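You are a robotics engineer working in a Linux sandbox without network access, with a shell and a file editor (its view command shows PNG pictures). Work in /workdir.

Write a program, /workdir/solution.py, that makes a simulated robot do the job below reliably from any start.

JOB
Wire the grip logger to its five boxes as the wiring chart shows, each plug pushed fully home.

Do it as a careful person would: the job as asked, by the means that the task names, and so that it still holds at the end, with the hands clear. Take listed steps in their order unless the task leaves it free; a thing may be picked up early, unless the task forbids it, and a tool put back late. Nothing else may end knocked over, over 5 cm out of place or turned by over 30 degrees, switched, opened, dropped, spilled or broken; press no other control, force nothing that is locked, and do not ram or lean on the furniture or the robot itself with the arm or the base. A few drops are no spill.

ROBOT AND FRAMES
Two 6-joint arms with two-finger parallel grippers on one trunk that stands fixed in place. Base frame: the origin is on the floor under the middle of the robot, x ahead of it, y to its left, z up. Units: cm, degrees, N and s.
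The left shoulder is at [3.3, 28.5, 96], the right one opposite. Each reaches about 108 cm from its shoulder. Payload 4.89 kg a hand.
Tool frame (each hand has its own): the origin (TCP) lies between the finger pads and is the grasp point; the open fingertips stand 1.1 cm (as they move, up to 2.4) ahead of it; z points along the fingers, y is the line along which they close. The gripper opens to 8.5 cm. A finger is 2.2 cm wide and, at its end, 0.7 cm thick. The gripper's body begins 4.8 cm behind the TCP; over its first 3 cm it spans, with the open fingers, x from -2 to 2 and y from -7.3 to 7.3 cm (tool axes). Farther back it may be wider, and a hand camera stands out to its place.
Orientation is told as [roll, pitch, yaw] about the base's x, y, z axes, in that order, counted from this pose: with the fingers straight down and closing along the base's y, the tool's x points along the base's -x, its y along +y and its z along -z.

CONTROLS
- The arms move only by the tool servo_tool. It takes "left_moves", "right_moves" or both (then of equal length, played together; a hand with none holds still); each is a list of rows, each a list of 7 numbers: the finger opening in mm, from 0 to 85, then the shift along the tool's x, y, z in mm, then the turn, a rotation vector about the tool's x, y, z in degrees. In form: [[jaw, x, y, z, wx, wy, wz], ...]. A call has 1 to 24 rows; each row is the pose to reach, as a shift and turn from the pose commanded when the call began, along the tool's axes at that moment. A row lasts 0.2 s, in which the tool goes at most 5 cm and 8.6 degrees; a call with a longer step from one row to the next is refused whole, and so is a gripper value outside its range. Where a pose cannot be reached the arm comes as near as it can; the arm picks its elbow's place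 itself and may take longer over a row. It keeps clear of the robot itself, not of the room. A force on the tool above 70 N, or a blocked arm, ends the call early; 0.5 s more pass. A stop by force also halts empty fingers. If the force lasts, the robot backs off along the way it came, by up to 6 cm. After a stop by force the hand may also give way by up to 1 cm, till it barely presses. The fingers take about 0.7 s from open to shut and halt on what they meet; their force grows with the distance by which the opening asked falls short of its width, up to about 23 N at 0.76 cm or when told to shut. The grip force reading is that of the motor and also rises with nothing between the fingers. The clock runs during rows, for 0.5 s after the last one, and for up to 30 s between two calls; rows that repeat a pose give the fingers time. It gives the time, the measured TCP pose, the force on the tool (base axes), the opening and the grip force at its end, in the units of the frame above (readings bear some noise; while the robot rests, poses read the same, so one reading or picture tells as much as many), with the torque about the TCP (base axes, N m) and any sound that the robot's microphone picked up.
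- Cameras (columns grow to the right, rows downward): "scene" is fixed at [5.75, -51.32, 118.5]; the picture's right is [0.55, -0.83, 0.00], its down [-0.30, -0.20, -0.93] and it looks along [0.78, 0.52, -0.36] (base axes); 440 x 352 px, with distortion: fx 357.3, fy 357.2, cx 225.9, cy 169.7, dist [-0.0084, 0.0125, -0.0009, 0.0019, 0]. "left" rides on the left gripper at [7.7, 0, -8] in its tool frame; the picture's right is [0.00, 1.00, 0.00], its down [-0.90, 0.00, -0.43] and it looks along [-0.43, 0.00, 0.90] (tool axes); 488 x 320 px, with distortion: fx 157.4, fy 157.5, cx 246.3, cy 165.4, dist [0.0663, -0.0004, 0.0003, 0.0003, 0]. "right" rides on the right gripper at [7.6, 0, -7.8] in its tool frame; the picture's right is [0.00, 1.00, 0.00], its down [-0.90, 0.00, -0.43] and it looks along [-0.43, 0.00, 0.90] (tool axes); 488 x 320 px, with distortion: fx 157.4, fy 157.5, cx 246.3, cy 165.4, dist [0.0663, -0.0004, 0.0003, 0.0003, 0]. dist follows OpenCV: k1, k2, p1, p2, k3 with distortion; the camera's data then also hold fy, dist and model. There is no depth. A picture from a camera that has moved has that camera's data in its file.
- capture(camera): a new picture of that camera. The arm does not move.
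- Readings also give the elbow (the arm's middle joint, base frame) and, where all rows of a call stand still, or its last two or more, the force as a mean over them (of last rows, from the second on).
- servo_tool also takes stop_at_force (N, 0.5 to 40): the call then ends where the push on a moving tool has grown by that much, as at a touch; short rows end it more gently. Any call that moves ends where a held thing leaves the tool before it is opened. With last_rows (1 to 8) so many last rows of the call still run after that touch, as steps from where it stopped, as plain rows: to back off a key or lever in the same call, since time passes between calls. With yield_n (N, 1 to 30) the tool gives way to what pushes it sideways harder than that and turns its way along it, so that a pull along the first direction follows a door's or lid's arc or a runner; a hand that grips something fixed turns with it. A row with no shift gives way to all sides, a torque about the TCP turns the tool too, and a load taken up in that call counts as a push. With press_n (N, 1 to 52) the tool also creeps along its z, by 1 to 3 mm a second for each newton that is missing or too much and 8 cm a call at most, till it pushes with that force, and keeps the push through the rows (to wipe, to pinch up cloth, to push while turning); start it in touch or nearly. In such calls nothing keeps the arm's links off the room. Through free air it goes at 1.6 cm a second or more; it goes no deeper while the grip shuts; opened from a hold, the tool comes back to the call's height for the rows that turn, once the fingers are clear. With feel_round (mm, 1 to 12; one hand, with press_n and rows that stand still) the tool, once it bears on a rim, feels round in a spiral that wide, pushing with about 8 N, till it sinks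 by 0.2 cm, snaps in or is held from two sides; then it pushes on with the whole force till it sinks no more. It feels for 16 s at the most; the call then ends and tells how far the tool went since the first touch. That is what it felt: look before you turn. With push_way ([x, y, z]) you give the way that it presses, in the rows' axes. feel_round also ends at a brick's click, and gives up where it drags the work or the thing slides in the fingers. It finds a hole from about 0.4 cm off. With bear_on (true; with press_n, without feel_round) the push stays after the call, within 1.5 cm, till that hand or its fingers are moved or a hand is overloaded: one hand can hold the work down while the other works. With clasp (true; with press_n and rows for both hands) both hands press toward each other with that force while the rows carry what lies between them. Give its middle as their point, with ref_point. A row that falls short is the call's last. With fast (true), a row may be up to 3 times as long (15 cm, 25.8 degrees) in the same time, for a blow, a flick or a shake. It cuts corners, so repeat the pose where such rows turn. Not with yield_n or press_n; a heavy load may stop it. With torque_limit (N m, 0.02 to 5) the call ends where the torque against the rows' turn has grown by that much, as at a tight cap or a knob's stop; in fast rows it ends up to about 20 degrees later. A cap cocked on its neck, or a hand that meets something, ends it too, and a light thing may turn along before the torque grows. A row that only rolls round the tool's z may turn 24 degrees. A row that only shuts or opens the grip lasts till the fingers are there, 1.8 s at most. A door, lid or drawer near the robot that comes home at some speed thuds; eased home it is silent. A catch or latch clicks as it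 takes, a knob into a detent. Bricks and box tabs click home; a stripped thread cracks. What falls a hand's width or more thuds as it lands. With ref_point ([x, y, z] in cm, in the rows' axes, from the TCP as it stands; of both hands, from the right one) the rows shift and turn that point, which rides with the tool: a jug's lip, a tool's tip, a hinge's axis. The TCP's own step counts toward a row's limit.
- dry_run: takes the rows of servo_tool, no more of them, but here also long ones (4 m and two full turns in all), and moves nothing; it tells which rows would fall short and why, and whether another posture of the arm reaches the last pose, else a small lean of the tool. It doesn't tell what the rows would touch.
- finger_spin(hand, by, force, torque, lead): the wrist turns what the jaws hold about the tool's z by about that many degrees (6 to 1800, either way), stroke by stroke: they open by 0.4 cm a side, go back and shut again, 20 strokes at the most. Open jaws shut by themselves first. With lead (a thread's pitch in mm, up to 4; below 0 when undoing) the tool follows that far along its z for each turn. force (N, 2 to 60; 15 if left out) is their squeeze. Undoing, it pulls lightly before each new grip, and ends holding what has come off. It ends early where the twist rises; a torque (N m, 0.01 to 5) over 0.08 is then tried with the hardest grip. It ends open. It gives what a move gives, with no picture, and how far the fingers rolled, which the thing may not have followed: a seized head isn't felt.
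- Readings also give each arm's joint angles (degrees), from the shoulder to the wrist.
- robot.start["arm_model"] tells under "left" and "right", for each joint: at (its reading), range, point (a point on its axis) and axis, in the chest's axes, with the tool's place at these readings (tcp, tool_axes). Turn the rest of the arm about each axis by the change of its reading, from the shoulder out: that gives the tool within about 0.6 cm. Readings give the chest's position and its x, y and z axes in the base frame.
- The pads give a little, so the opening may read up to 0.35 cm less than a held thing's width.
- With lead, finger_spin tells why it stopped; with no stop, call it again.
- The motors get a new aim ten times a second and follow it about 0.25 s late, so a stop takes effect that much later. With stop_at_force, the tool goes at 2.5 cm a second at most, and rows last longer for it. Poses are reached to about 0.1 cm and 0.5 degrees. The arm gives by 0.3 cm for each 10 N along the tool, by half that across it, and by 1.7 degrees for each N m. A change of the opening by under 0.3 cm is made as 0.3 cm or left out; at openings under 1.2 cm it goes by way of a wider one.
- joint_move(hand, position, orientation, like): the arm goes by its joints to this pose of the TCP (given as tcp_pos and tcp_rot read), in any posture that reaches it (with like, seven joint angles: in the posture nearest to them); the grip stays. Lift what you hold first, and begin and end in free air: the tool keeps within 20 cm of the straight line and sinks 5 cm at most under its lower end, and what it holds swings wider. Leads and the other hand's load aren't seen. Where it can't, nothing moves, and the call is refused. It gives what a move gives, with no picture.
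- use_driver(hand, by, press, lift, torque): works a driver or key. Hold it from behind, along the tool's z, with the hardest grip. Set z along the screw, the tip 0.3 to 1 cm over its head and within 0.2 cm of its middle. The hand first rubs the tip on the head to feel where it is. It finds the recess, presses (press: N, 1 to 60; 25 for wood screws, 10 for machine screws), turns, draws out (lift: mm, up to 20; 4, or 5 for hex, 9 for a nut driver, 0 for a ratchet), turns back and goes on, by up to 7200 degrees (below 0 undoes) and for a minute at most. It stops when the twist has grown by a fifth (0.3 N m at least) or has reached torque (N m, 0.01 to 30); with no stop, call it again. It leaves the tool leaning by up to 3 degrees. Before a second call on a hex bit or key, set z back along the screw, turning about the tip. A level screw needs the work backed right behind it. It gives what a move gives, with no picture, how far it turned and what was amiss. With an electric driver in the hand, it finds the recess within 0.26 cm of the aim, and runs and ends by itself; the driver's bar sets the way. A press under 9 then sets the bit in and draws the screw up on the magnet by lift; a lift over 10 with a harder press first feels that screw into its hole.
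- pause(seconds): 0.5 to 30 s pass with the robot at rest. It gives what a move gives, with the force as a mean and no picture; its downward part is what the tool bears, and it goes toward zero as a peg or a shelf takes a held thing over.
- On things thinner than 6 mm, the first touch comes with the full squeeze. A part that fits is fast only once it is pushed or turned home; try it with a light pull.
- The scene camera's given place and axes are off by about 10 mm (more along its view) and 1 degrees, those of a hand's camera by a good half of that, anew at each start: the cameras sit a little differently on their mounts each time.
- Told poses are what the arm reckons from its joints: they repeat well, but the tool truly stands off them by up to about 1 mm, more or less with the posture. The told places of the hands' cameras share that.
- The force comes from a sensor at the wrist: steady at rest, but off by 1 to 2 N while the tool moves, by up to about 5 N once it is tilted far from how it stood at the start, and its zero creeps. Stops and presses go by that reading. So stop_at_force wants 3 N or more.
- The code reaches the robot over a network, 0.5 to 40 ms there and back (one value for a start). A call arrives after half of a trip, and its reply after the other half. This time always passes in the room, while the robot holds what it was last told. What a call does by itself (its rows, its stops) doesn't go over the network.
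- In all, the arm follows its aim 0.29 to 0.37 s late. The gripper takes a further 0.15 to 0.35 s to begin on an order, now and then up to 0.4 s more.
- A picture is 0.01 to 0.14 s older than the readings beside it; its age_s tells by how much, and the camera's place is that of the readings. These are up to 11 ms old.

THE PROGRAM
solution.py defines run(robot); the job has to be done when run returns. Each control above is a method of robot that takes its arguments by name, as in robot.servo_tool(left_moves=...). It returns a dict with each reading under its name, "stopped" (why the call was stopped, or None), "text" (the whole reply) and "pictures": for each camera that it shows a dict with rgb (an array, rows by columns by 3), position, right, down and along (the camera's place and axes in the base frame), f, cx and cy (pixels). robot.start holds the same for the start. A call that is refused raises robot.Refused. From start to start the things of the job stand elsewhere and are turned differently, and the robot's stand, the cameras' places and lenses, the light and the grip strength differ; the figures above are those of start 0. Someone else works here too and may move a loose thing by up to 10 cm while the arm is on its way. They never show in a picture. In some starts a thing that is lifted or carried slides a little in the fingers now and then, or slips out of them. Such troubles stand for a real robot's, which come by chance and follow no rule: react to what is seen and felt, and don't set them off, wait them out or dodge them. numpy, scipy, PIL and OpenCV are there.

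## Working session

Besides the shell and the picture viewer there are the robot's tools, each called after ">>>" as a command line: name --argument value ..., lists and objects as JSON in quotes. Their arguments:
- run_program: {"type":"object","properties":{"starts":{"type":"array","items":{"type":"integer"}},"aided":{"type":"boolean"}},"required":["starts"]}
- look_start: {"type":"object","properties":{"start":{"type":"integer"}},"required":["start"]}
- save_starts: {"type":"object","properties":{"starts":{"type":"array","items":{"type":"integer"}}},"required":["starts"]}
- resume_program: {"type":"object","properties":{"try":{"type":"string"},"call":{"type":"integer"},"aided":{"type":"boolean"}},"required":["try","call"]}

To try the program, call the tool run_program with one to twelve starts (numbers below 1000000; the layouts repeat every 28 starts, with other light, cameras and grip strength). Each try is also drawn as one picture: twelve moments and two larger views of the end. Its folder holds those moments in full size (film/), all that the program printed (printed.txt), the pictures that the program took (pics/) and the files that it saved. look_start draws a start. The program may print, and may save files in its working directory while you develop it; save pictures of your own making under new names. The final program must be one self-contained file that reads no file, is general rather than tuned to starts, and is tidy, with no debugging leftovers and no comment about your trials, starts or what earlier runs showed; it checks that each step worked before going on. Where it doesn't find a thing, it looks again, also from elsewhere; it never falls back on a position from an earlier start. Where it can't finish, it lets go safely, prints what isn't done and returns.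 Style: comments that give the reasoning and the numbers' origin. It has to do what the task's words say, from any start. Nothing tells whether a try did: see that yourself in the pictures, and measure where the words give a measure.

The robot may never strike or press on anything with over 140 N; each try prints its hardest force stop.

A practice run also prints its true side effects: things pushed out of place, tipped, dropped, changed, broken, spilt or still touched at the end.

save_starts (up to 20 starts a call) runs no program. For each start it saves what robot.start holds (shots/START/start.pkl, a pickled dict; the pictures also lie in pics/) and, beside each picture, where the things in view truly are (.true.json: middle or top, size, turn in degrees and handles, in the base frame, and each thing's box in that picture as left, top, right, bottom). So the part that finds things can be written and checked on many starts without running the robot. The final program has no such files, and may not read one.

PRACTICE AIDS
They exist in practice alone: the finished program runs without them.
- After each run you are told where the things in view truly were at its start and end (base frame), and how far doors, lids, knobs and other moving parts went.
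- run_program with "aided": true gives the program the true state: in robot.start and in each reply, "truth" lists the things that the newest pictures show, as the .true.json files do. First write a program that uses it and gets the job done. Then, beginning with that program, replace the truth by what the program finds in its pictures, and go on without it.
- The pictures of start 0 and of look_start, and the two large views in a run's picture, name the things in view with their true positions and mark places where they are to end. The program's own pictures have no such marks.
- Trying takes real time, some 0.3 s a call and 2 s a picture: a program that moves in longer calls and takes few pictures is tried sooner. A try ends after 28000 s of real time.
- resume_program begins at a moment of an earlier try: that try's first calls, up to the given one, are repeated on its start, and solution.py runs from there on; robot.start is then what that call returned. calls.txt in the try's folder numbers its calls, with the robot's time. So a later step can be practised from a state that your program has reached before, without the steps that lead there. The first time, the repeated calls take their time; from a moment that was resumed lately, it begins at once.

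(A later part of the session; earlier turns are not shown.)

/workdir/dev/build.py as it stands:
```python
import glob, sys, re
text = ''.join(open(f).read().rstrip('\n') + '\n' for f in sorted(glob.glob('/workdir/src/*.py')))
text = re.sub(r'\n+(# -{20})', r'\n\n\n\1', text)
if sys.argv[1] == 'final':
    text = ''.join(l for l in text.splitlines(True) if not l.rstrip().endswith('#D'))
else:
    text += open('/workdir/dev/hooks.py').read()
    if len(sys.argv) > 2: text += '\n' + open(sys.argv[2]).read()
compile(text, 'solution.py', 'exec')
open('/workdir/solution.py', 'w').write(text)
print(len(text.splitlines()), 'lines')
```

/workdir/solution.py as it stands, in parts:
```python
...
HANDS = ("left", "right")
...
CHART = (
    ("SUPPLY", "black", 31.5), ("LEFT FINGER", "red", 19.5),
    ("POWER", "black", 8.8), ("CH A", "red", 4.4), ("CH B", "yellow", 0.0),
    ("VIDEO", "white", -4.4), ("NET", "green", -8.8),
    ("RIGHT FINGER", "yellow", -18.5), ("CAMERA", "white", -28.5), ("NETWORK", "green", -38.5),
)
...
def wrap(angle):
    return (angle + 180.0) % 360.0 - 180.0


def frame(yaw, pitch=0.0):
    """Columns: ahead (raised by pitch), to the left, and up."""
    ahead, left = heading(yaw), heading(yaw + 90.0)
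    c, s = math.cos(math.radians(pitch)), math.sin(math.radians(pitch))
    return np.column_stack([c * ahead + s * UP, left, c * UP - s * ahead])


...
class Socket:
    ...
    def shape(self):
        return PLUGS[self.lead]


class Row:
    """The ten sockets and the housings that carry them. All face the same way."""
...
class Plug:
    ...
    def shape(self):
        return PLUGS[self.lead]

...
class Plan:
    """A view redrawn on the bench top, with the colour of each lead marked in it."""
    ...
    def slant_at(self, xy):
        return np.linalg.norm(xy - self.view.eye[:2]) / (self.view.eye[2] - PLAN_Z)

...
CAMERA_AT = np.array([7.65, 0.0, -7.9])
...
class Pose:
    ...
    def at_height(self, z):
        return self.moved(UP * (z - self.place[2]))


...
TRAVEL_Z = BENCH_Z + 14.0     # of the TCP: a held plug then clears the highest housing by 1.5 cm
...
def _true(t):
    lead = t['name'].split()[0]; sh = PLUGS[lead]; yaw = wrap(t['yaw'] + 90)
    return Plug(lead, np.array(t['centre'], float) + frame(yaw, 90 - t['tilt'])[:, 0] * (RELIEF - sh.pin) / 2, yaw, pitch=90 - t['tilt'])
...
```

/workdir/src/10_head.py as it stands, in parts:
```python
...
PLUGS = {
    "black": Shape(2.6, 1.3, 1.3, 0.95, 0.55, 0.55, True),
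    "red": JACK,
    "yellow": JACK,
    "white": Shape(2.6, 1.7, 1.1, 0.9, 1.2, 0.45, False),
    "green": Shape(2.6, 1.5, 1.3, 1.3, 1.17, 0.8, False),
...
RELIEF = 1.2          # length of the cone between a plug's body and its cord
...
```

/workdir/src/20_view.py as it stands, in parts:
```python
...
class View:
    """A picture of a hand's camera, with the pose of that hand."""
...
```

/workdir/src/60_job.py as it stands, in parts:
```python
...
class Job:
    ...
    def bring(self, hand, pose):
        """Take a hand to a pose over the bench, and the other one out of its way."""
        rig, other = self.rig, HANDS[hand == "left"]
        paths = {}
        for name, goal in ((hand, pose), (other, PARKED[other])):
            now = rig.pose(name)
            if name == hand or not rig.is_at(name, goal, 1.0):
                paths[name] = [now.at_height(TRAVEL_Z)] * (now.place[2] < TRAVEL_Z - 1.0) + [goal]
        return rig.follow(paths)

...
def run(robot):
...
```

```bash
cd /workdir; python3 - <<'E'
p='/workdir/src/60_job.py'; s=open(p).read()
s=s.replace('''                paths[name] = [now.at_height(TRAVEL_Z)] * (now.place[2] < TRAVEL_Z - 1.0) + [goal]
''','''                paths[name] = [now.at_height(TRAVEL_Z), goal] if now.place[2] < TRAVEL_Z - 1.0 else [goal]
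''')
open(p,'w').write(s)
E
cat runs/008_start*/dev.txt | grep -v '^ *File\|^    [a-z_~]\|Traceback\|TypeErr' | cut -c1-330
cat > dev/mock.py <<'E'
# kinematic stand-in: real pictures for the survey, true plug list afterwards
import sys, pickle, os, random
os.makedirs('/tmp/mock', exist_ok=True); os.chdir('/tmp/mock'); open('dev.txt', 'w').close()
exec(compile(open('/workdir/solution.py').read(), 'solution.py', 'exec'))
import json
s = int(sys.argv[1]); fail = float(sys.argv[2]) if len(sys.argv) > 2 else 0; random.seed(s)
T = {}
for c in ('scene', 'left', 'right'):
    for t in json.load(open(f'/workdir/shots/{s}/pics/000_{c}.true.json'))['things']:
        if 'plug' in t['name']: T[tuple(t['centre'])] = _true(t)
P = list(T.values()); y0 = (-2, -12, -7, 3)[s % 4]
class Mock:
    Refused = RuntimeError
    def __init__(m):
        m.start = pickle.load(open(f'/workdir/shots/{s}/start.pkl', 'rb')); m.r = {k: v for k, v in m.start.items()}; m.held = {}
        m.R = {h: np.diag([-1., 1, -1]) for h in HANDS}
    def servo_tool(m, **kw):
        m.r = dict(m.r); m.r['stopped'] = None; m.r['text'] = ''
        for h in HANDS:
            rows = kw.get(h + '_moves')
            if not rows: continue
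            assert 1 <= len(rows) <= 24, len(rows)
            a = np.vstack([np.zeros(7), rows]); assert (a[:, 0] >= 0).all() and (a[:, 0] <= 85).all()
            assert np.linalg.norm(np.diff(a[:, 1:4], axis=0), axis=1).max() <= 50
            Q = Rotation.from_rotvec(a[:, 4:], degrees=True); d = np.degrees((Q[:-1].inv() * Q[1:]).magnitude()); assert d.max() <= 8.6, d
            assert np.linalg.norm(np.diff(a[:, 4:], axis=0), axis=1).max() <= 9.5, a
            p = np.array(m.r[h + '_tcp_pos']) + m.R[h] @ a[-1, 1:4] / 10; m.R[h] = m.R[h] @ Q[-1].as_matrix()
            if h in m.held and p[2] < 81: p[0] = min(p[0], 84.7)
            m.r[h + '_tcp_pos'] = list(p); e = Rotation.from_matrix(m.R[h] * (-1, 1, -1)).as_euler('xyz', degrees=True); m.r[h + '_tcp_rot'] = list(e)
            jaw = a[-1, 0] / 10
            if jaw < .1 and h not in m.held:
                q = [q for q in P if np.linalg.norm(q.centre - p) < 3.2]
                if q and random.random() >= fail: m.held[h] = (q[0], (q[0].centre - p) @ frame(e[2]), 180 * round(wrap(q[0].yaw - e[2]) / 180)); P.remove(q[0])
            if h in m.held:
                q, off, turn = m.held[h]; q.centre = p + frame(e[2]) @ off; q.yaw = wrap(e[2] + turn)
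                if jaw > q.shape.width or random.random() < fail / 6:
                    del m.held[h]
                    if q.centre[0] < 84 or jaw < .1: q.centre[2] = 74 + q.shape.height / 2; q.centre[0] = min(q.centre[0], 80); P.append(q)
                else: jaw = q.shape.width
            m.r[h + '_width'] = jaw; m.r['clock'] += .2 * len(rows) + .5
        return m.r
    def capture(m, camera):
        h = camera; p = dict(m.start['pictures'][h]); R = m.R[h]
        p.update(position=np.array(m.r[h + '_tcp_pos']) + R @ CAMERA_AT, right=R @ (0, 1, 0), down=R @ (-.9, 0, -.43), along=R @ (-.43, 0, .9))
        p['rgb'] = p['rgb'] * 0 + 120
        return dict(pictures={h: p})
ROW = lambda: Row([np.array([86.5, y0 + o, 77.6]) for _, _, o in CHART])
find_row = lambda views: ROW()
adjust = lambda views, row: (row, dict.fromkeys(HANDS, np.zeros(6)), dict.fromkeys(HANDS, 30))
Plan.find_plugs = lambda plan, lead: [Plug(q.lead, q.centre.copy(), q.yaw) for q in P if q.lead == lead and plan.slant_at(q.centre[:2]) < 1.2]
if os.path.exists('/workdir/dev/mock_extra.py'): exec(open('/workdir/dev/mock_extra.py').read())
run(Mock()); print('clock', _S['rig'].reading['clock'], 'calls', _S['n'], 'views', len(_LOG))
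E
python3 dev/build.py dev; export OMP_NUM_THREADS=1 OPENBLAS_NUM_THREADS=1; time python3 dev/mock.py 0; grep "TASK\|pick\|lay" /tmp/mock/dev.txt;  python3 dev/mock.py 1 0.2
```

```text
   14 c21 survey [86.46 -2.07 77.6 ] -0.02071927996858993 {'left': array([-0.25,  0.03,  0.54,  0.3 ,  0.07, -0.39]), 'right': array([-0.33, -0.16, -1.53,  0.09,  0.11,  0.28])} {'left': 38, 'right': 44}
   14 c21   stock v10 b(68,13,173)0.69 b(69,24,173)0.65 r(78,25,173)0.75 r(79,37,174)0.69 y(70,3,-169)0.91 y(72,-8,-169)0.85 g(70,-15,-145)0.80 g(76,-24,-145)0.74
   14 c21   stock v11 b(69,24,173)0.65 b(67,13,170)0.43 r(78,25,173)0.75 r(79,37,174)0.69 y(72,-8,-171)0.86 y(70,3,-170)0.81 w(79,-34,175)0.60 w(81,-47,-167)0.39[!-0.1 0.5 0.0 6] g(76,-24,-146)0.85 g(70,-15,-146)0.78
   14 c21   stock v12 b(68,13,173)0.68 r(78,25,175)0.84 r(79,36,174)0.82 y(72,-8,-171)0.86 y(70,3,-168)0.78 w(79,-34,175)0.60 w(81,-47,-167)0.39[!-0.1 0.5 0.0 6] g(76,-24,-146)0.85 g(70,-15,-146)0.78
   14 c21   stock v13 b(68,13,173)0.68 r(78,25,175)0.84 r(79,36,174)0.82 y(70,3,-168)0.78 y(72,-8,-168)0.63 w(81,-47,-173)0.73 w(79,-34,174)0.72 g(76,-24,-147)0.71 g(70,-15,-147)0.69
   14 c21 TASK black [67.57 12.93 74.65] 173 POWER
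                  ~~~~~~~~~~~~~~~~~~~~~~~~~~^~~~~~~~~~~~~~~~~~~~~~~~~~~~~~~~~

   17 c21 survey [86.49 -6.79 77.57] -0.06214957981921835 {'left': array([ 0.21,  0.11,  0.66,  0.23, -0.36,  0.04]), 'right': array([ 0.33, -0.43, -0.5 , -0.13,  0.09, -0.44])} {'left': 35, 'right': 45}
   17 c21   stock v10 b(81,-0,-177)0.73 b(80,11,-173)0.54 r(70,19,-177)0.78[!-0.3 -0.1 0.0 -1] r(70,31,180)0.44[!-0.4 -0.2 0.0 -4] y(70,-3,-179)0.90[!-0.3 -0.2 0.0 0] y(70,-14,-179)0.84
   17 c21   stock v11 b(81,-0,-178)0.73 b(80,11,14)0.33[!-0.1 0.5 0.1 -170] r(70,19,-177)0.78[!-0.3 -0.1 0.0 -1] r(70,31,180)0.44[!-0.4 -0.2 0.0 -4] y(69,-14,-180)0.85 y(69,-3,-180)0.81 w(75,-57,-169)0.69[!-0.4 0.6 0.0 15] w(75,-45,174)0.50 g(74,-29,148)0.83 g(67,-38,145)0.79
   17 c21   stock v12 b(81,0,-175)0.63 b(80,11,-173)0.59 r(70,31,-176)0.88[!-0.3 -0.2 0.0 -0] r(70,19,-176)0.87[!-0.3 -0.2 0.0 0] y(69,-14,-180)0.85 y(69,-3,-179)0.76 w(75,-57,-169)0.69[!-0.4 0.6 0.0 15] w(75,-45,174)0.50 g(74,-29,148)0.83 g(67,-38,145)0.79
   17 c21   stock v13 b(81,0,-175)0.63 b(80,11,-173)0.59 r(70,31,-176)0.88[!-0.3 -0.2 0.0 -0] r(70,19,-176)0.87[!-0.3 -0.2 0.0 0] y(69,-3,-179)0.76 y(70,-14,177)0.44[!-0.3 -0.1 0.0 -4] w(75,-45,176)0.84 w(75,-56,-7)0.73[!-0.3 -0.1 0.0 177] g(67,-38,144)0.84 g(74,-29,142)0.69
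   17 c21 TASK black [80.02 11.35 74.65] -173 POWER
                  ~~~~~~~~~~~~~~~~~~~~~~~~~~^~~~~~~~~~~~~~~~~~~~~~~~~~~~~~~~~

   14 c21 survey [86.44 -6.99 77.59] -0.06278523546219855 {'left': array([-0.02, -0.26,  0.29, -0.3 , -0.42,  0.13]), 'right': array([-0.28,  0.34, -0.34, -0.82,  0.02, -0.1 ])} {'left': 43, 'right': 40}
   14 c21   stock v10 b(78,14,-176)0.78 b(78,3,-177)0.76 r(76,27,-155)0.63 y(72,-3,175)0.91 y(71,-15,174)0.85 g(79,-20,158)0.70 g(74,-31,157)0.66
   14 c21   stock v11 b(78,14,-176)0.78 b(78,3,-178)0.56 r(76,27,-155)0.63 y(71,-15,173)0.86 y(72,-3,173)0.79 w(76,-39,-163)0.59 w(79,-50,-156)0.43[!-0.0 0.4 0.0 7] g(74,-31,156)0.86 g(79,-20,156)0.76
   14 c21   stock v12 b(78,15,-175)0.81 b(78,3,-176)0.71 r(76,27,-152)0.86 r(71,37,-153)0.85 y(71,-15,173)0.86 y(72,-3,175)0.77 w(76,-39,-163)0.59 w(79,-50,-156)0.43[!-0.0 0.4 0.0 7] g(74,-31,156)0.86 g(79,-20,156)0.76
   14 c21   stock v13 b(78,15,-175)0.81 b(78,3,-176)0.71 r(76,27,-152)0.86 r(71,37,-153)0.85 y(72,-3,175)0.77 y(71,-14,170)0.57 w(79,-50,-163)0.78 w(76,-39,-163)0.74 g(74,-31,155)0.78 g(79,-20,155)0.71
   14 c21 TASK black [77.6  14.6  74.65] -175 POWER
                  ~~~~~~~~~~~~~~~~~~~~~~~~~~^~~~~~~~~~~~~~~~~~~~~~~~~~~~~~~~~

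   13 c21 survey [86.44  3.06 77.6 ] -0.12264335540610617 {'left': array([-0.16,  0.61, -0.42,  0.39, -0.28,  0.26]), 'right': array([-0.09, -0.33,  0.49, -0.16,  0.02, -0.25])} {'left': 26, 'right': 32}
   13 c21   stock v10 b(71,5,174)0.75 r(75,33,176)0.72 r(75,44,172)0.68 y(83,-4,-164)0.71 y(81,7,-164)0.62[!-0.6 0.1 -0.0 3] w(73,46,-125)0.41 g(71,-20,151)0.71 g(77,-10,154)0.54[!-0.3 0.1 0.1 3]
   13 c21   stock v11 b(71,5,174)0.70 b(72,16,179)0.60 r(75,33,176)0.72 r(75,44,172)0.68 y(83,-4,-168)0.64[!-0.6 -0.1 0.0 -1] y(80,7,-171)0.57 w(66,-26,-156)0.66 w(70,-37,-148)0.43[!0.2 0.4 0.0 11] g(71,-20,151)0.86 g(77,-10,151)0.85
   13 c21   stock v12 b(71,5,174)0.66 b(72,16,174)0.54 r(75,33,178)0.86 r(75,44,177)0.78 y(80,7,-164)0.68 y(83,-4,-168)0.64[!-0.6 -0.1 0.0 -1] w(66,-26,-156)0.66 w(70,-37,-148)0.43[!0.2 0.4 0.0 11] g(71,-20,151)0.86 g(77,-10,151)0.85
   13 c21   stock v13 b(71,5,174)0.66 b(72,16,174)0.54 r(75,33,178)0.86 r(75,44,177)0.78 y(83,-4,-174)0.71 y(80,7,-164)0.68 w(70,-37,-159)0.87 w(66,-26,-160)0.70 g(71,-20,150)0.78 g(77,-10,149)0.72
   13 c21 TASK black [71.39  4.74 74.65] 174 POWER
                  ~~~~~~~~~~~~~~~~~~~~~~~~~~^~~~~~~~~~~~~~~~~~~~~~~~~~~~~~~~~

1164 lines
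All ten plugs are home.
clock 306.20000000000005 calls 246 views 84
   22 c21 TASK red [79.2  36.41 74.7 ] 174 LEFT FINGER
   33 c24 pick red left [79.81 36.34 76.75] 174 6.0 False
   56 c44 TASK red [78.1  25.11 74.7 ] 174 CH A
   60 c46 pick red left [78.71 25.04 76.75] 170 6.0 False
   83 c66 TASK black [67.38 12.82 74.6 ] 173 SUPPLY
   89 c69 pick black left [68.2  12.71 76.75] -187 6.0 False
  110 c89 TASK black [68.78 24.22 74.6 ] 173 POWER
  115 c91 pick black left [69.6  24.11 76.75] 169 6.0 False
  137 c111 TASK yellow [70.08  2.87 74.7 ] -169 CH B
  141 c113 pick yellow left [70.69  2.99 76.75] -169 6.0 False
  164 c133 TASK yellow [72.18 -8.33 74.7 ] -169 RIGHT FINGER
  176 c136 pick yellow right [72.79 -8.21 76.75] 190 6.0 False
  199 c156 TASK white [ 80.85 -46.62  74.5 ] -173 CAMERA
  204 c159 pick white right [ 81.68 -46.52  76.74] -173 6.0 False
  226 c179 TASK white [ 78.95 -33.88  74.5 ] 174 VIDEO
  231 c181 pick white right [ 79.78 -33.97  76.74] 169 6.0 False
  252 c201 TASK green [ 76.04 -24.47  74.6 ] -146 NET
  256 c203 pick green right [ 76.73 -24.01  76.75] -146 6.0 False
  277 c223 TASK green [ 69.64 -15.07  74.6 ] -146 NETWORK
  281 c225 pick green right [ 70.33 -14.61  76.75] -146 6.0 False
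All ten plugs are home.
clock 474.50000000000034 calls 375 views 125
real	0m18.302s
user	0m16.771s
sys	0m1.625s
```

>>> run_program --starts '[0,1,2,3]' --aided true

```text
start 0: the program ran to its end; ended at 983 s after 614 calls; force stops 1, the hardest at 70 N; side effects: none; picture: runs/009_start0/film.png
truly, at the start (base frame, cm): black lead middle [76.2, 17.5, 74.2]; black plug middle [67.5, 12.8, 74.6], turned 83.0 degrees; black plug middle [68.9, 24.2, 74.6], turned 83.0 degrees; red lead middle [86.4, 30.6, 77.6]; red plug middle [77.2, 25.2, 74.7], turned 84.0 degrees; red plug middle [78.3, 36.5, 74.7], turned 84.0 degrees; yellow lead middle [79.4, -1.2, 74.3]; yellow plug middle [71.3, -8.5, 74.7], turned 101.0 degrees; yellow plug middle [69.2, 2.7, 74.7], turned 101.0 degrees; white lead middle [82.8, -38.5, 74.2]; white plug middle [81.0, -46.6, 74.5], turned 97.0 degrees; white plug middle [79.1, -33.9, 74.5], turned 84.0 degrees; green lead middle [79.3, -15.4, 74.2]; green plug middle [76.0, -24.5, 74.6], turned 124.0 degrees; green plug middle [69.6, -15.1, 74.6], turned 124.0 degrees
truly, at the end (base frame, cm): black lead middle [69.4, 4.2, 75.4]; black plug middle [85.1, 6.8, 77.6], turned -90.0 degrees; black plug middle [60.8, 4.0, 67.5], turned 72.0 degrees; red lead middle [76.5, 11.2, 76.7]; red plug middle [85.9, 2.3, 77.6], turned 102.0 degrees; red plug middle [85.9, 17.5, 77.6], turned -90.0 degrees; yellow lead middle [77.7, -8.0, 75.5]; yellow plug middle [85.9, -20.5, 77.6], turned -90.0 degrees; yellow plug middle [85.9, -2.0, 77.6], turned -90.0 degrees; white lead middle [72.9, -18.7, 74.8]; white plug middle [85.0, -30.4, 77.6], turned -95.0 degrees; white plug middle [74.5, -12.5, 74.7], turned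 -92.0 degrees; green lead middle [78.3, -21.6, 77.2]; green plug middle [85.2, -10.8, 77.6], turned -90.0 degrees; green plug middle [78.6, -34.2, 74.8], turned -142.0 degrees
Not done: white lead in VIDEO, green lead in NETWORK

start 1: the program ran to its end; ended at 723 s after 423 calls; force stops 0; side effects: none; picture: runs/009_start1/film.png
truly, at the start (base frame, cm): black lead middle [82.7, 7.4, 74.4]; black plug middle [80.6, -0.2, 74.6], turned 94.0 degrees; black plug middle [79.9, 11.1, 74.6], turned 94.0 degrees; red lead middle [78.3, 25.3, 74.3]; red plug middle [69.1, 19.0, 74.7], turned 94.0 degrees; red plug middle [68.3, 30.3, 74.7], turned 94.0 degrees; yellow lead middle [77.7, -8.7, 74.3]; yellow plug middle [68.4, -14.5, 74.7], turned 91.0 degrees; yellow plug middle [68.3, -3.1, 74.7], turned 91.0 degrees; white lead middle [81.9, -47.5, 74.4]; white plug middle [74.8, -56.5, 74.5], turned 86.0 degrees; white plug middle [75.0, -45.1, 74.6], turned 86.0 degrees; green lead middle [76.9, -32.7, 74.3]; green plug middle [67.0, -38.4, 74.6], turned 54.0 degrees; green plug middle [73.7, -29.5, 74.7], turned 57.0 degrees
truly, at the end (base frame, cm): black lead middle [82.7, 7.4, 74.3]; black plug middle [80.5, -0.1, 74.6], turned 93.0 degrees; black plug middle [79.9, 11.1, 74.6], turned 94.0 degrees; red lead middle [77.0, 1.7, 77.0]; red plug middle [85.0, -2.6, 77.6], turned -89.0 degrees; red plug middle [85.9, 12.5, 77.6], turned -90.0 degrees; yellow lead middle [78.3, -12.6, 76.0]; yellow plug middle [85.9, -7.0, 77.6], turned -90.0 degrees; yellow plug middle [85.9, -25.5, 77.6], turned -90.0 degrees; white lead middle [77.1, -21.6, 76.6]; white plug middle [85.0, -35.5, 77.6], turned -91.0 degrees; white plug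 middle [85.0, -11.4, 77.6], turned -90.0 degrees; green lead middle [80.8, -34.8, 76.7]; green plug middle [85.3, -45.5, 77.6], turned -90.0 degrees; green plug middle [85.2, -15.8, 77.6], turned -90.0 degrees
Not done: black lead in SUPPLY, black lead in POWER

start 2: the program ran to its end; ended at 429 s after 252 calls; force stops 0; side effects: none; picture: runs/009_start2/film.png
truly, at the start (base frame, cm): black lead middle [82.2, 7.2, 74.2]; black plug middle [78.4, 3.1, 74.6], turned 94.0 degrees; black plug middle [77.6, 14.5, 74.6], turned 94.0 degrees; red lead middle [81.4, 36.0, 74.3]; red plug middle [75.6, 26.5, 74.7], turned 118.0 degrees; red plug middle [70.3, 36.6, 74.7], turned 118.0 degrees; yellow lead middle [80.1, -9.8, 74.3]; yellow plug middle [70.1, -14.4, 74.7], turned 84.0 degrees; yellow plug middle [71.4, -3.1, 74.7], turned 84.0 degrees; white lead middle [82.1, -43.6, 74.2]; white plug middle [78.9, -49.9, 74.5], turned 107.0 degrees; white plug middle [75.6, -38.9, 74.5], turned 107.0 degrees; green lead middle [80.9, -25.6, 74.2]; green plug middle [74.1, -30.4, 74.6], turned 66.0 degrees; green plug middle [78.7, -20.0, 74.6], turned 66.0 degrees
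truly, at the end (base frame, cm): black lead middle [80.8, 3.0, 75.4]; black plug middle [78.4, 3.1, 74.6], turned 93.0 degrees; black plug middle [85.1, 1.8, 77.6], turned -90.0 degrees; red lead middle [76.1, 2.2, 76.4]; red plug middle [85.9, -2.6, 77.6], turned -90.0 degrees; red plug middle [85.9, 12.5, 77.6], turned -90.0 degrees; yellow lead middle [77.6, -13.0, 76.6]; yellow plug middle [85.9, -7.0, 77.6], turned -90.0 degrees; yellow plug middle [85.9, -25.5, 77.6], turned -90.0 degrees; white lead middle [79.8, -28.3, 75.6]; white plug middle [85.0, -35.5, 77.6], turned -90.0 degrees; white plug middle [76.2, -14.4, 75.0], turned -55.0 degrees; green lead middle [80.2, -26.3, 76.5]; green plug middle [85.0, -16.0, 77.7], turned -84.0 degrees
Not done: black lead in SUPPLY, white lead in VIDEO, green lead in NETWORK

start 3: the program ran to its end; ended at 702 s after 374 calls; force stops 0; side effects: none; picture: runs/009_start3/film.png
truly, at the start (base frame, cm): black lead middle [79.2, 12.8, 74.7]; black plug middle [71.4, 4.6, 74.6], turned 84.0 degrees; black plug middle [72.4, 15.9, 74.7], turned 86.0 degrees; red lead middle [82.6, 35.4, 74.3]; red plug middle [74.0, 32.7, 74.7], turned 88.0 degrees; red plug middle [74.4, 44.1, 74.7], turned 88.0 degrees; yellow lead middle [84.5, 2.4, 76.2]; yellow plug middle [81.6, -4.4, 74.7], turned 103.0 degrees; yellow plug middle [79.0, 6.7, 74.8], turned 103.0 degrees; white lead middle [75.4, -28.7, 74.2]; white plug middle [69.9, -36.9, 74.5], turned 111.0 degrees; white plug middle [65.9, -26.2, 74.5], turned 111.0 degrees; green lead middle [79.9, -15.8, 74.3]; green plug middle [71.2, -19.9, 74.6], turned 61.0 degrees; green plug middle [76.7, -9.9, 74.6], turned 61.0 degrees
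truly, at the end (base frame, cm): black lead middle [77.5, 11.0, 74.7]; black plug middle [73.8, 3.9, 74.6], turned 89.0 degrees; black plug middle [83.3, 12.1, 74.6], turned -108.0 degrees; red lead middle [77.4, 12.3, 75.5]; red plug middle [85.7, 7.4, 77.6], turned -89.0 degrees; red plug middle [85.9, 22.5, 77.6], turned -90.0 degrees; yellow lead middle [85.2, 3.3, 76.0]; yellow plug middle [81.5, -3.7, 74.7], turned 101.0 degrees; yellow plug middle [80.2, 10.6, 75.5], turned 69.0 degrees; white lead middle [79.4, -6.6, 75.9]; white plug middle [83.7, -11.3, 75.0], turned -100.0 degrees; white plug middle [83.5, -5.1, 74.8], turned 91.0 degrees; green lead middle [79.3, -26.7, 75.1]; green plug middle [83.5, -7.7, 74.7], turned -56.0 degrees; green plug middle [85.2, -35.5, 77.6], turned -90.0 degrees
Not done: black lead in SUPPLY, yellow lead in CH B, white lead in VIDEO, yellow lead in RIGHT FINGER, white lead in CAMERA
```

```bash
cd /workdir; cat > dev/brief.py <<'E'
import sys,re
# brief.py run_folder [from to] : compact log
lo=float(sys.argv[2]) if len(sys.argv)>2 else 0; hi=float(sys.argv[3]) if len(sys.argv)>3 else 1e9
skip=sys.argv[4].split(',') if len(sys.argv)>4 else ['stock','near','ease','down','carried']
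for l in open(sys.argv[1]+'/dev.txt'):
    try: t=float(l[:5])
    except: print(l.rstrip()); continue
    if lo<=t<=hi and not any((' '+k+' ') in l for k in skip):
        l=re.sub(r'\s+',' ',l.strip()).replace('[ ','[').replace(' ]',']')
        l=re.sub(r'(shut|before|probe|push|blocked|seated [A-Z ]+|carried|down|near|ease) \[[^\]]*\]',r'\1',l)
        print(l[:230])
E
python3 dev/brief.py runs/009_start2
```

```text
15 c21 survey [86.45 -6.97 77.57] -0.06344628467788331 {'left': array([0.02, -0.29, 0.31, -0.37, -0.44, 0.14]), 'right': array([-0.24, 0.35, -0.34, -0.85, 0.01, -0.13])} {'left': 43, 'right': 41}
15 c21 TASK black [77.6 14.65 74.65] -175 POWER
36 c24 pick black left [78.4 14.51 76.75] -176 6.0 False
43 c28 shut F [-0.1 0.1 0.3] w 1.27 v15 TRUE black [77.48 14.49 74.7] off [0.9 -0.04 -2.06] dyaw -0 pitch 0
52 c33 before F [0.1 0. 0.1] w 1.31 v17 TRUE black [83.53 1.8 77.5] off [0.92 -0.04 -2.16] dyaw 0 pitch 0
55 c35 probe F [-7. 0.4 1.9] w 1.31 rel [-0.67 -0.06 0.02]
56 c36 push F [-21. 3.1 3.9] w 1.27 rel [0.04 -0.06 0.03]
62 c42 seated POWER F [-0.4 -0.3 0.3] w 2.28 v19 TRUE black [85.22 1.8 77.6] off [-6.43 -0.06 -10.56] dyaw 0 pitch 0
64 c44 TASK black [78.78 3.13 74.65] -178 SUPPLY
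75 c47 TASK red [71.25 37.21 74.75] -153 LEFT FINGER
79 c49 pick red left [71.7 37.36 76.75] -152 6.0 False
87 c53 shut F [-0.1 0.5 0.4] w 1.52 v23 TRUE red [71.09 37.02 74.8] off [0.69 -0.01 -1.9] dyaw 0 pitch 0
95 c58 before F [0.5 0.2 0.3] w 1.52 v25 TRUE red [81.2 12.5 77.6] off [0.68 -0.03 -1.95] dyaw 0 pitch 0
98 c60 probe F [-0.7 -2.4 -0.4] w 1.52 rel [-2.47 0.01 0.01]
101 c61 push F [-25.4 1.3 5.6] w 1.48 rel [0.04 -0.06 0.07]
106 c67 seated LEFT FINGER F [-0.8 -0.2 0.3] w 2.49 v27 TRUE red [85. 12.5 77.6] off [-6.7 -0.05 -10.53] dyaw -0 pitch 0
108 c69 TASK red [78.31 23.32 74.75] 13 CH A
113 c71 pick red left [77.8 23.22 76.75] 13 6.0 False
120 c75 shut F [0.4 0.2 0.5] w 1.48 v30 TRUE red [78.52 23.4 74.8] off [0.72 0. -1.86] dyaw -0 pitch 0
125 c79 before F [-0.2 0.4 -0.2] w 1.48 v32 TRUE red [81.3 -2.5 77.6] off [0.72 0.02 -1.86] dyaw 0 pitch 0
128 c81 probe F [-1.3 -0.9 -0.1] w 1.48 rel [-2.44 -0.05 0.02]
131 c82 push F [-23.9 2.8 3.1] w 1.48 rel [0.03 -0.08 0.07]
136 c88 seated CH A F [-0.4 0. 0.] w 2.49 v34 TRUE red [85. -2.6 77.6] off [-6.72 -0.11 -10.55] dyaw 0 pitch 0
138 c90 TASK black [78.49 3.16 74.65] -178 SUPPLY
147 c93 TASK yellow [71.21 -14.45 74.75] 174 CH B
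154 c96 pick yellow right [71.76 -14.72 76.75] 174 6.0 False
161 c100 shut F [0.5 0. -0.2] w 1.52 v38 TRUE yellow [71. -14.69 74.8] off [0.71 0.04 -1.95] dyaw 0 pitch 0
170 c105 before F [0.3 -0.4 -0.7] w 1.52 v40 TRUE yellow [81.2 -7. 77.6] off [0.71 -0.06 -2.02] dyaw 0 pitch 0
172 c107 probe F [-0.3 -1.9 0.1] w 1.48 rel [-2.5 -0.01 -0.]
175 c108 push F [-28.6 -6.3 6.1] w 1.48 rel [0.01 -0.01 0.05]
181 c114 seated CH B F [1. 0.2 -0.3] w 2.49 v42 TRUE yellow [85. -7. 77.6] off [-6.65 0.01 -10.45] dyaw 0 pitch 0
183 c116 TASK yellow [72.07 -3.61 74.75] 154 RIGHT FINGER
190 c118 pick yellow right [72.56 -4.01 76.75] 154 6.0 False
197 c122 shut F [0.4 -0.1 0.4] w 1.48 v45 TRUE yellow [72.01 -3.79 74.8] off [0.5 0.01 -1.93] dyaw 0 pitch 0
205 c127 before F [0.5 -0.1 0.4] w 1.52 v47 TRUE yellow [81.1 -25.5 77.6] off [0.58 -0.04 -2.] dyaw 0 pitch 0
208 c129 probe F [0.5 -0.4 -0.7] w 1.52 rel [-2.43 -0.03 -0.03]
211 c130 push F [-19.3 -2.6 3.2] w 1.48 rel [0.1 -0.04 0.03]
217 c136 seated RIGHT FINGER F [1. -0.4 -0.9] w 2.49 v49 TRUE yellow [85. -25.5 77.6] off [-6.75 -0.04 -10.64] dyaw -0 pitch 0
219 c138 TASK black [78.34 3.12 74.65] -179 SUPPLY
227 c141 TASK white [79.08 -50.28 74.55] -154 CAMERA
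234 c144 pick white right [79.65 -49.66 76.74] -163 6.0 False
240 c148 shut F [0.7 0.4 0.1] w 1.73 v53 TRUE white [78.76 -50.04 74.6] off [0.94 0.06 -2.04] dyaw 0 pitch 0
249 c153 before F [0.6 -0.7 -0.8] w 1.73 v55 TRUE white [83.55 -35.5 77.6] off [0.91 -0.05 -2.07] dyaw 0 pitch -1
252 c155 probe F [-8.5 -0.5 1.8] w 1.73 rel [-0.65 -0. 0.01]
253 c156 push F [-23.6 -2.5 3.2] w 1.67 rel [0.05 -0.01 0.03]
259 c162 seated CAMERA F [0.4 -0.4 -1.] w 2.68 v57 TRUE white [85.15 -35.5 77.6] off [-6.51 0.01 -10.64] dyaw 0 pitch 0
260 c164 TASK white [75.24 -39.08 74.55] -102 VIDEO
265 c166 pick white right [75.42 -38.36 76.74] -102 6.0 False
272 c170 shut F [1.4 -0.1 1.8] w 1.73 v60 TRUE white [75.17 -39.75 74.6] off [1.34 0.04 -2.24] dyaw -0 pitch 0
278 c174 before F [0.5 0.7 -0.7] w 1.73 v62 TRUE white [83.95 -11.4 77.6] off [1.33 -0.07 -2.22] dyaw -1 pitch 0
280 c176 probe F [-8.6 -0.7 -3.7] w 1.73 rel [-0.76 -0.03 0.05]
280 c177 blocked F [-8.6 -0.7 -3.7] w 1.73 v63 TRUE white [84.85 -11.4 77.6] off [1.28 -0. -2.32] dyaw -1 pitch 1
282 c178 lay [74.45 -14.36 74.55] 0.0
292 c185 TASK black [78.34 3.09 74.65] -177 SUPPLY
299 c188 TASK green [74.28 -30.51 74.65] 157 NET
306 c191 pick green right [74.94 -30.91 76.75] 156 6.0 False
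312 c195 shut F [0.6 -0.2 -0.8] w 1.52 v68 TRUE green [74.05 -30.52 74.7] off [0.92 -0.04 -2.05] dyaw 0 pitch 0
321 c200 before F [0.4 0.1 -0.1] w 1.52 v70 TRUE green [83.15 -15.8 77.6] off [0.95 -0.05 -2.04] dyaw 0 pitch -1
324 c202 probe F [-5.1 -1.1 -0.2] w 1.52 rel [-0.91 -0.05 0.]
325 c203 push F [-23.2 -4.8 3.4] w 1.52 rel [0.03 -0.01 0.02]
332 c209 seated NET F [0.1 0. -1.3] w 2.49 v72 TRUE green [85.25 -15.8 77.6] off [-6.5 -0.02 -10.68] dyaw -0 pitch 0
333 c211 TASK green [78.93 -20.14 74.65] 157 NETWORK
340 c213 pick green right [80.2 -20.73 76.75] 158 6.0 False
346 c217 shut F [0.7 -1.6 6.6] w 1.52 v75 TRUE green [78.65 -20.12 74.6] off [1.73 0.03 -2.42] dyaw 1 pitch 0
346 c218 STOP stopped in row 17 (right hand): the held thing left the tool; the commanded pose is now the measured one
346 c218 TEXT heard: thud
353 c221 TASK black [78.27 3.06 74.65] -178 SUPPLY
359 c224 TASK white [75.69 -13.76 74.55] 15 VIDEO
375 c233 TASK white [76.61 -14.26 74.55] 29 VIDEO
394 c241 TASK white [76.6 -14.29 74.55] 29 VIDEO
413 c249 TASK white [76.55 -14.32 74.55] 29 VIDEO
```

View /workdir/runs/009_start2/film.png

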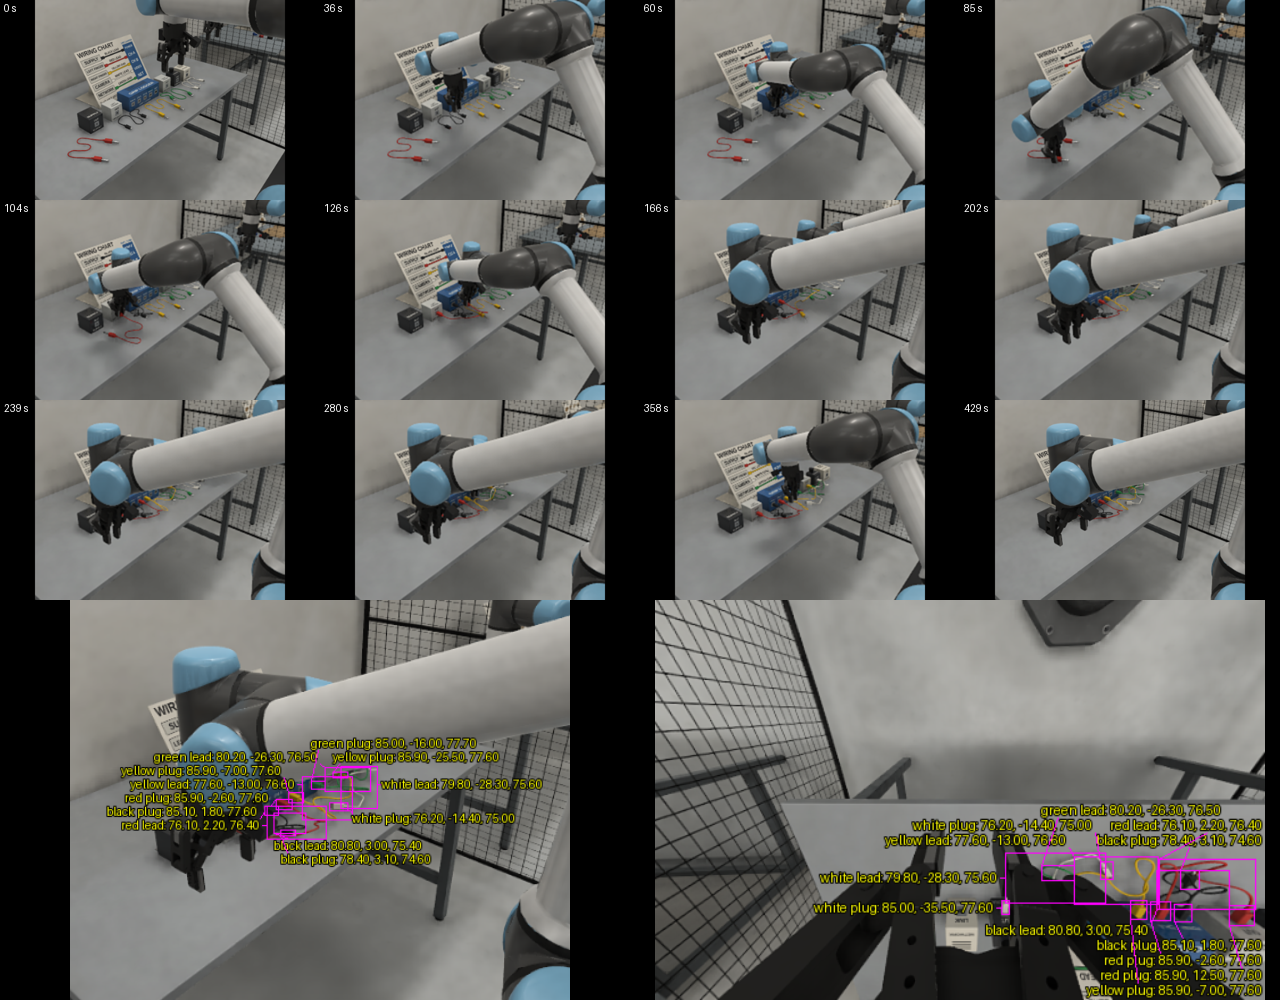

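```bash
cd /workdir; cat >> dev/lib.py <<'E'
def true_plug2(t):
    lead = t['name'].split()[0]; sh = PLUGS[lead]; yaw = wrap(t['yaw'] + 90)
    return Plug(lead, np.array(t['centre'], float) + frame(yaw, 90 - t['tilt'])[:, 0] * (RELIEF - sh.pin) / 2, yaw, pitch=90 - t['tilt'])
def load(run):
    D=pickle.load(open(f'/workdir/runs/{run}/log.pkl','rb')); V=[]
    for i,e in enumerate(D['views']):
        v=View(e['hand'],e['picture'],e['tcp'],e['tool'],e['opening'],D['mounts'][e['hand']]); v.tag=e['tag']; v.index=i; v.call=e['call']
        v.truth=[true_plug2(t) for t in e['truth'] or [] if t['name'].endswith('plug')]; V.append(v)
    return V,Row(D['places'],D['yaw'])
def label(im,t):
    im=np.ascontiguousarray(im); cv2.putText(im,t,(3,13),0,.45,(0,255,255),1,cv2.LINE_AA); return im
def sheet(ims,cols,name='/workdir/view/a.png'):
    H=max(i.shape[0] for i in ims); W=max(i.shape[1] for i in ims)
    ims=[cv2.copyMakeBorder(np.ascontiguousarray(i.clip(0,255).astype(np.uint8)),0,H-i.shape[0]+2,0,W-i.shape[1]+2,0) for i in ims]
    while len(ims)%cols: ims.append(ims[0]*0)
    cv2.imwrite(name,np.vstack([np.hstack(ims[i:i+cols]) for i in range(0,len(ims),cols)])[...,::-1])
def raw(v,box=(60,320,114,374),scale=1.5):
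    im=v.rgb[::-1,::-1][box[0]:box[1],box[2]:box[3]].astype(np.uint8)
    return label(cv2.resize(im,None,fx=scale,fy=scale,interpolation=cv2.INTER_CUBIC),'v%d %s'%(v.index,v.tag))
E
cat > dev/show.py <<'E'
exec(open('/workdir/dev/lib.py').read())
ims=[]
for a in sys.argv[2:]:
    run,idx=a.split(':'); V,row=load(run)
    ims+=[raw(V[int(i)]) for i in idx.split(',')]
sheet(ims,int(sys.argv[1]))
E
python3 dev/brief.py runs/009_start2 62 76 near,ease | cut -c1-200; python3 dev/brief.py runs/009_start2 258 273 near,ease| cut -c1-200;  python3 dev/brief.py runs/009_start2 333 395 near,ease| cut -c1-200; python3 dev/show.py 4 009_start2:20,21,59,60,63,65,73,74,75,77,79,80
```

```text
62 c42 seated POWER F [-0.4 -0.3 0.3] w 2.28 v19 TRUE black [85.22 1.8 77.6] off [-6.43 -0.06 -10.56] dyaw 0 pitch 0
64 c44 stock v20 b(79,3,-178)0.46[!-0.5 -0.0 0.1 -1] r(71,37,-153)0.84 r(76,27,-153)0.68 y(72,-3,174)0.90 y(71,-14,175)0.85 w(79,-50,-164)0.77 w(76,-39,-163)0.73 g(74,-31,158)0.72 g(79,-20,158)0.68
64 c44 TASK black [78.78 3.13 74.65] -178 SUPPLY
75 c47 stock v21 r(71,37,-153)0.84 r(76,27,-153)0.68 y(72,-3,174)0.90 y(71,-14,175)0.85 w(79,-50,-164)0.77 w(76,-39,-163)0.73 g(74,-31,158)0.72 g(79,-20,158)0.68
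75 c47 TASK red [71.25 37.21 74.75] -153 LEFT FINGER
259 c162 seated CAMERA F [0.4 -0.4 -1.] w 2.68 v57 TRUE white [85.15 -35.5 77.6] off [-6.51 0.01 -10.64] dyaw 0 pitch 0
260 c164 stock v58 w(75,-39,-102)0.79 g(74,-30,155)0.80
260 c164 TASK white [75.24 -39.08 74.55] -102 VIDEO
265 c166 stock v59 g(74,-30,155)0.80 w(75,-39,-102)0.86
265 c166 pick white right [75.42 -38.36 76.74] -102 6.0 False
270 c168 down F [0.1 0.8 0.9] w 3.08
272 c170 shut F [1.4 -0.1 1.8] w 1.73 v60 TRUE white [75.17 -39.75 74.6] off [1.34 0.04 -2.24] dyaw -0 pitch 0
333 c211 stock v73 b(78,3,-178)0.60 w(76,-14,15)0.72[!0.2 0.2 -0.5 2] g(79,-20,157)0.44
333 c211 TASK green [78.93 -20.14 74.65] 157 NETWORK
340 c213 stock v74 b(78,3,-178)0.60 w(76,-14,15)0.72[!0.2 0.2 -0.5 2] g(79,-20,158)0.60[!-0.8 0.1 0.1 2]
340 c213 pick green right [80.2 -20.73 76.75] 158 6.0 False
345 c215 down F [0.6 -1.4 5.3] w 2.89
346 c217 shut F [0.7 -1.6 6.6] w 1.52 v75 TRUE green [78.65 -20.12 74.6] off [1.73 0.03 -2.42] dyaw 1 pitch 0
346 c218 STOP stopped in row 17 (right hand): the held thing left the tool; the commanded pose is now the measured one
346 c218 TEXT heard: thud
350 c219 carried F [0.3 0.3 -1.] w 0.0 stopped in row 17 (right hand): the held thing lef v76
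353 c221 stock v77 b(78,3,-178)0.60 w(76,-14,15)0.72[!-0.2 0.8 -0.5 -20]
353 c221 TASK black [78.27 3.06 74.65] -178 SUPPLY
359 c224 stock v78 w(76,-14,15)0.72[!-0.2 0.8 -0.5 -20]
359 c224 TASK white [75.69 -13.76 74.55] 15 VIDEO
366 c227 stock v79
375 c233 stock v80
375 c233 stock v81 b(78,3,-179)0.56 w(77,-14,29)0.64[!0.3 -0.1 -0.5 -6] g(88,-30,20)0.49[!0.1 -0.1 -0.5 -4]
375 c233 stock v82 w(77,-14,29)0.64[!0.3 -0.1 -0.5 -6] g(88,-30,20)0.49[!0.1 -0.1 -0.5 -4]
375 c233 stock v83 w(77,-14,29)0.64[!0.3 -0.1 -0.5 -6] g(88,-30,20)0.49[!0.1 -0.1 -0.5 -4]
375 c233 TASK white [76.61 -14.26 74.55] 29 VIDEO
386 c235 stock v84 g(88,-30,20)0.49[!0.1 -0.1 -0.5 -4]
394 c241 stock v85 b(79,3,-179)0.43[!-0.4 -0.1 0.1 -2] g(88,-30,20)0.49[!0.1 -0.1 -0.5 -4]
394 c241 stock v86 b(78,3,-179)0.56 w(77,-14,29)0.64[!0.2 -0.1 -0.5 -6] g(88,-30,19)0.47[!0.2 -0.2 -0.5 -5]
394 c241 stock v87 w(77,-14,29)0.64[!0.2 -0.1 -0.5 -6] g(88,-30,19)0.47[!0.2 -0.2 -0.5 -5]
394 c241 stock v88 w(77,-14,29)0.64[!0.2 -0.1 -0.5 -6] g(88,-30,19)0.47[!0.2 -0.2 -0.5 -5]
394 c241 TASK white [76.6 -14.29 74.55] 29 VIDEO
```

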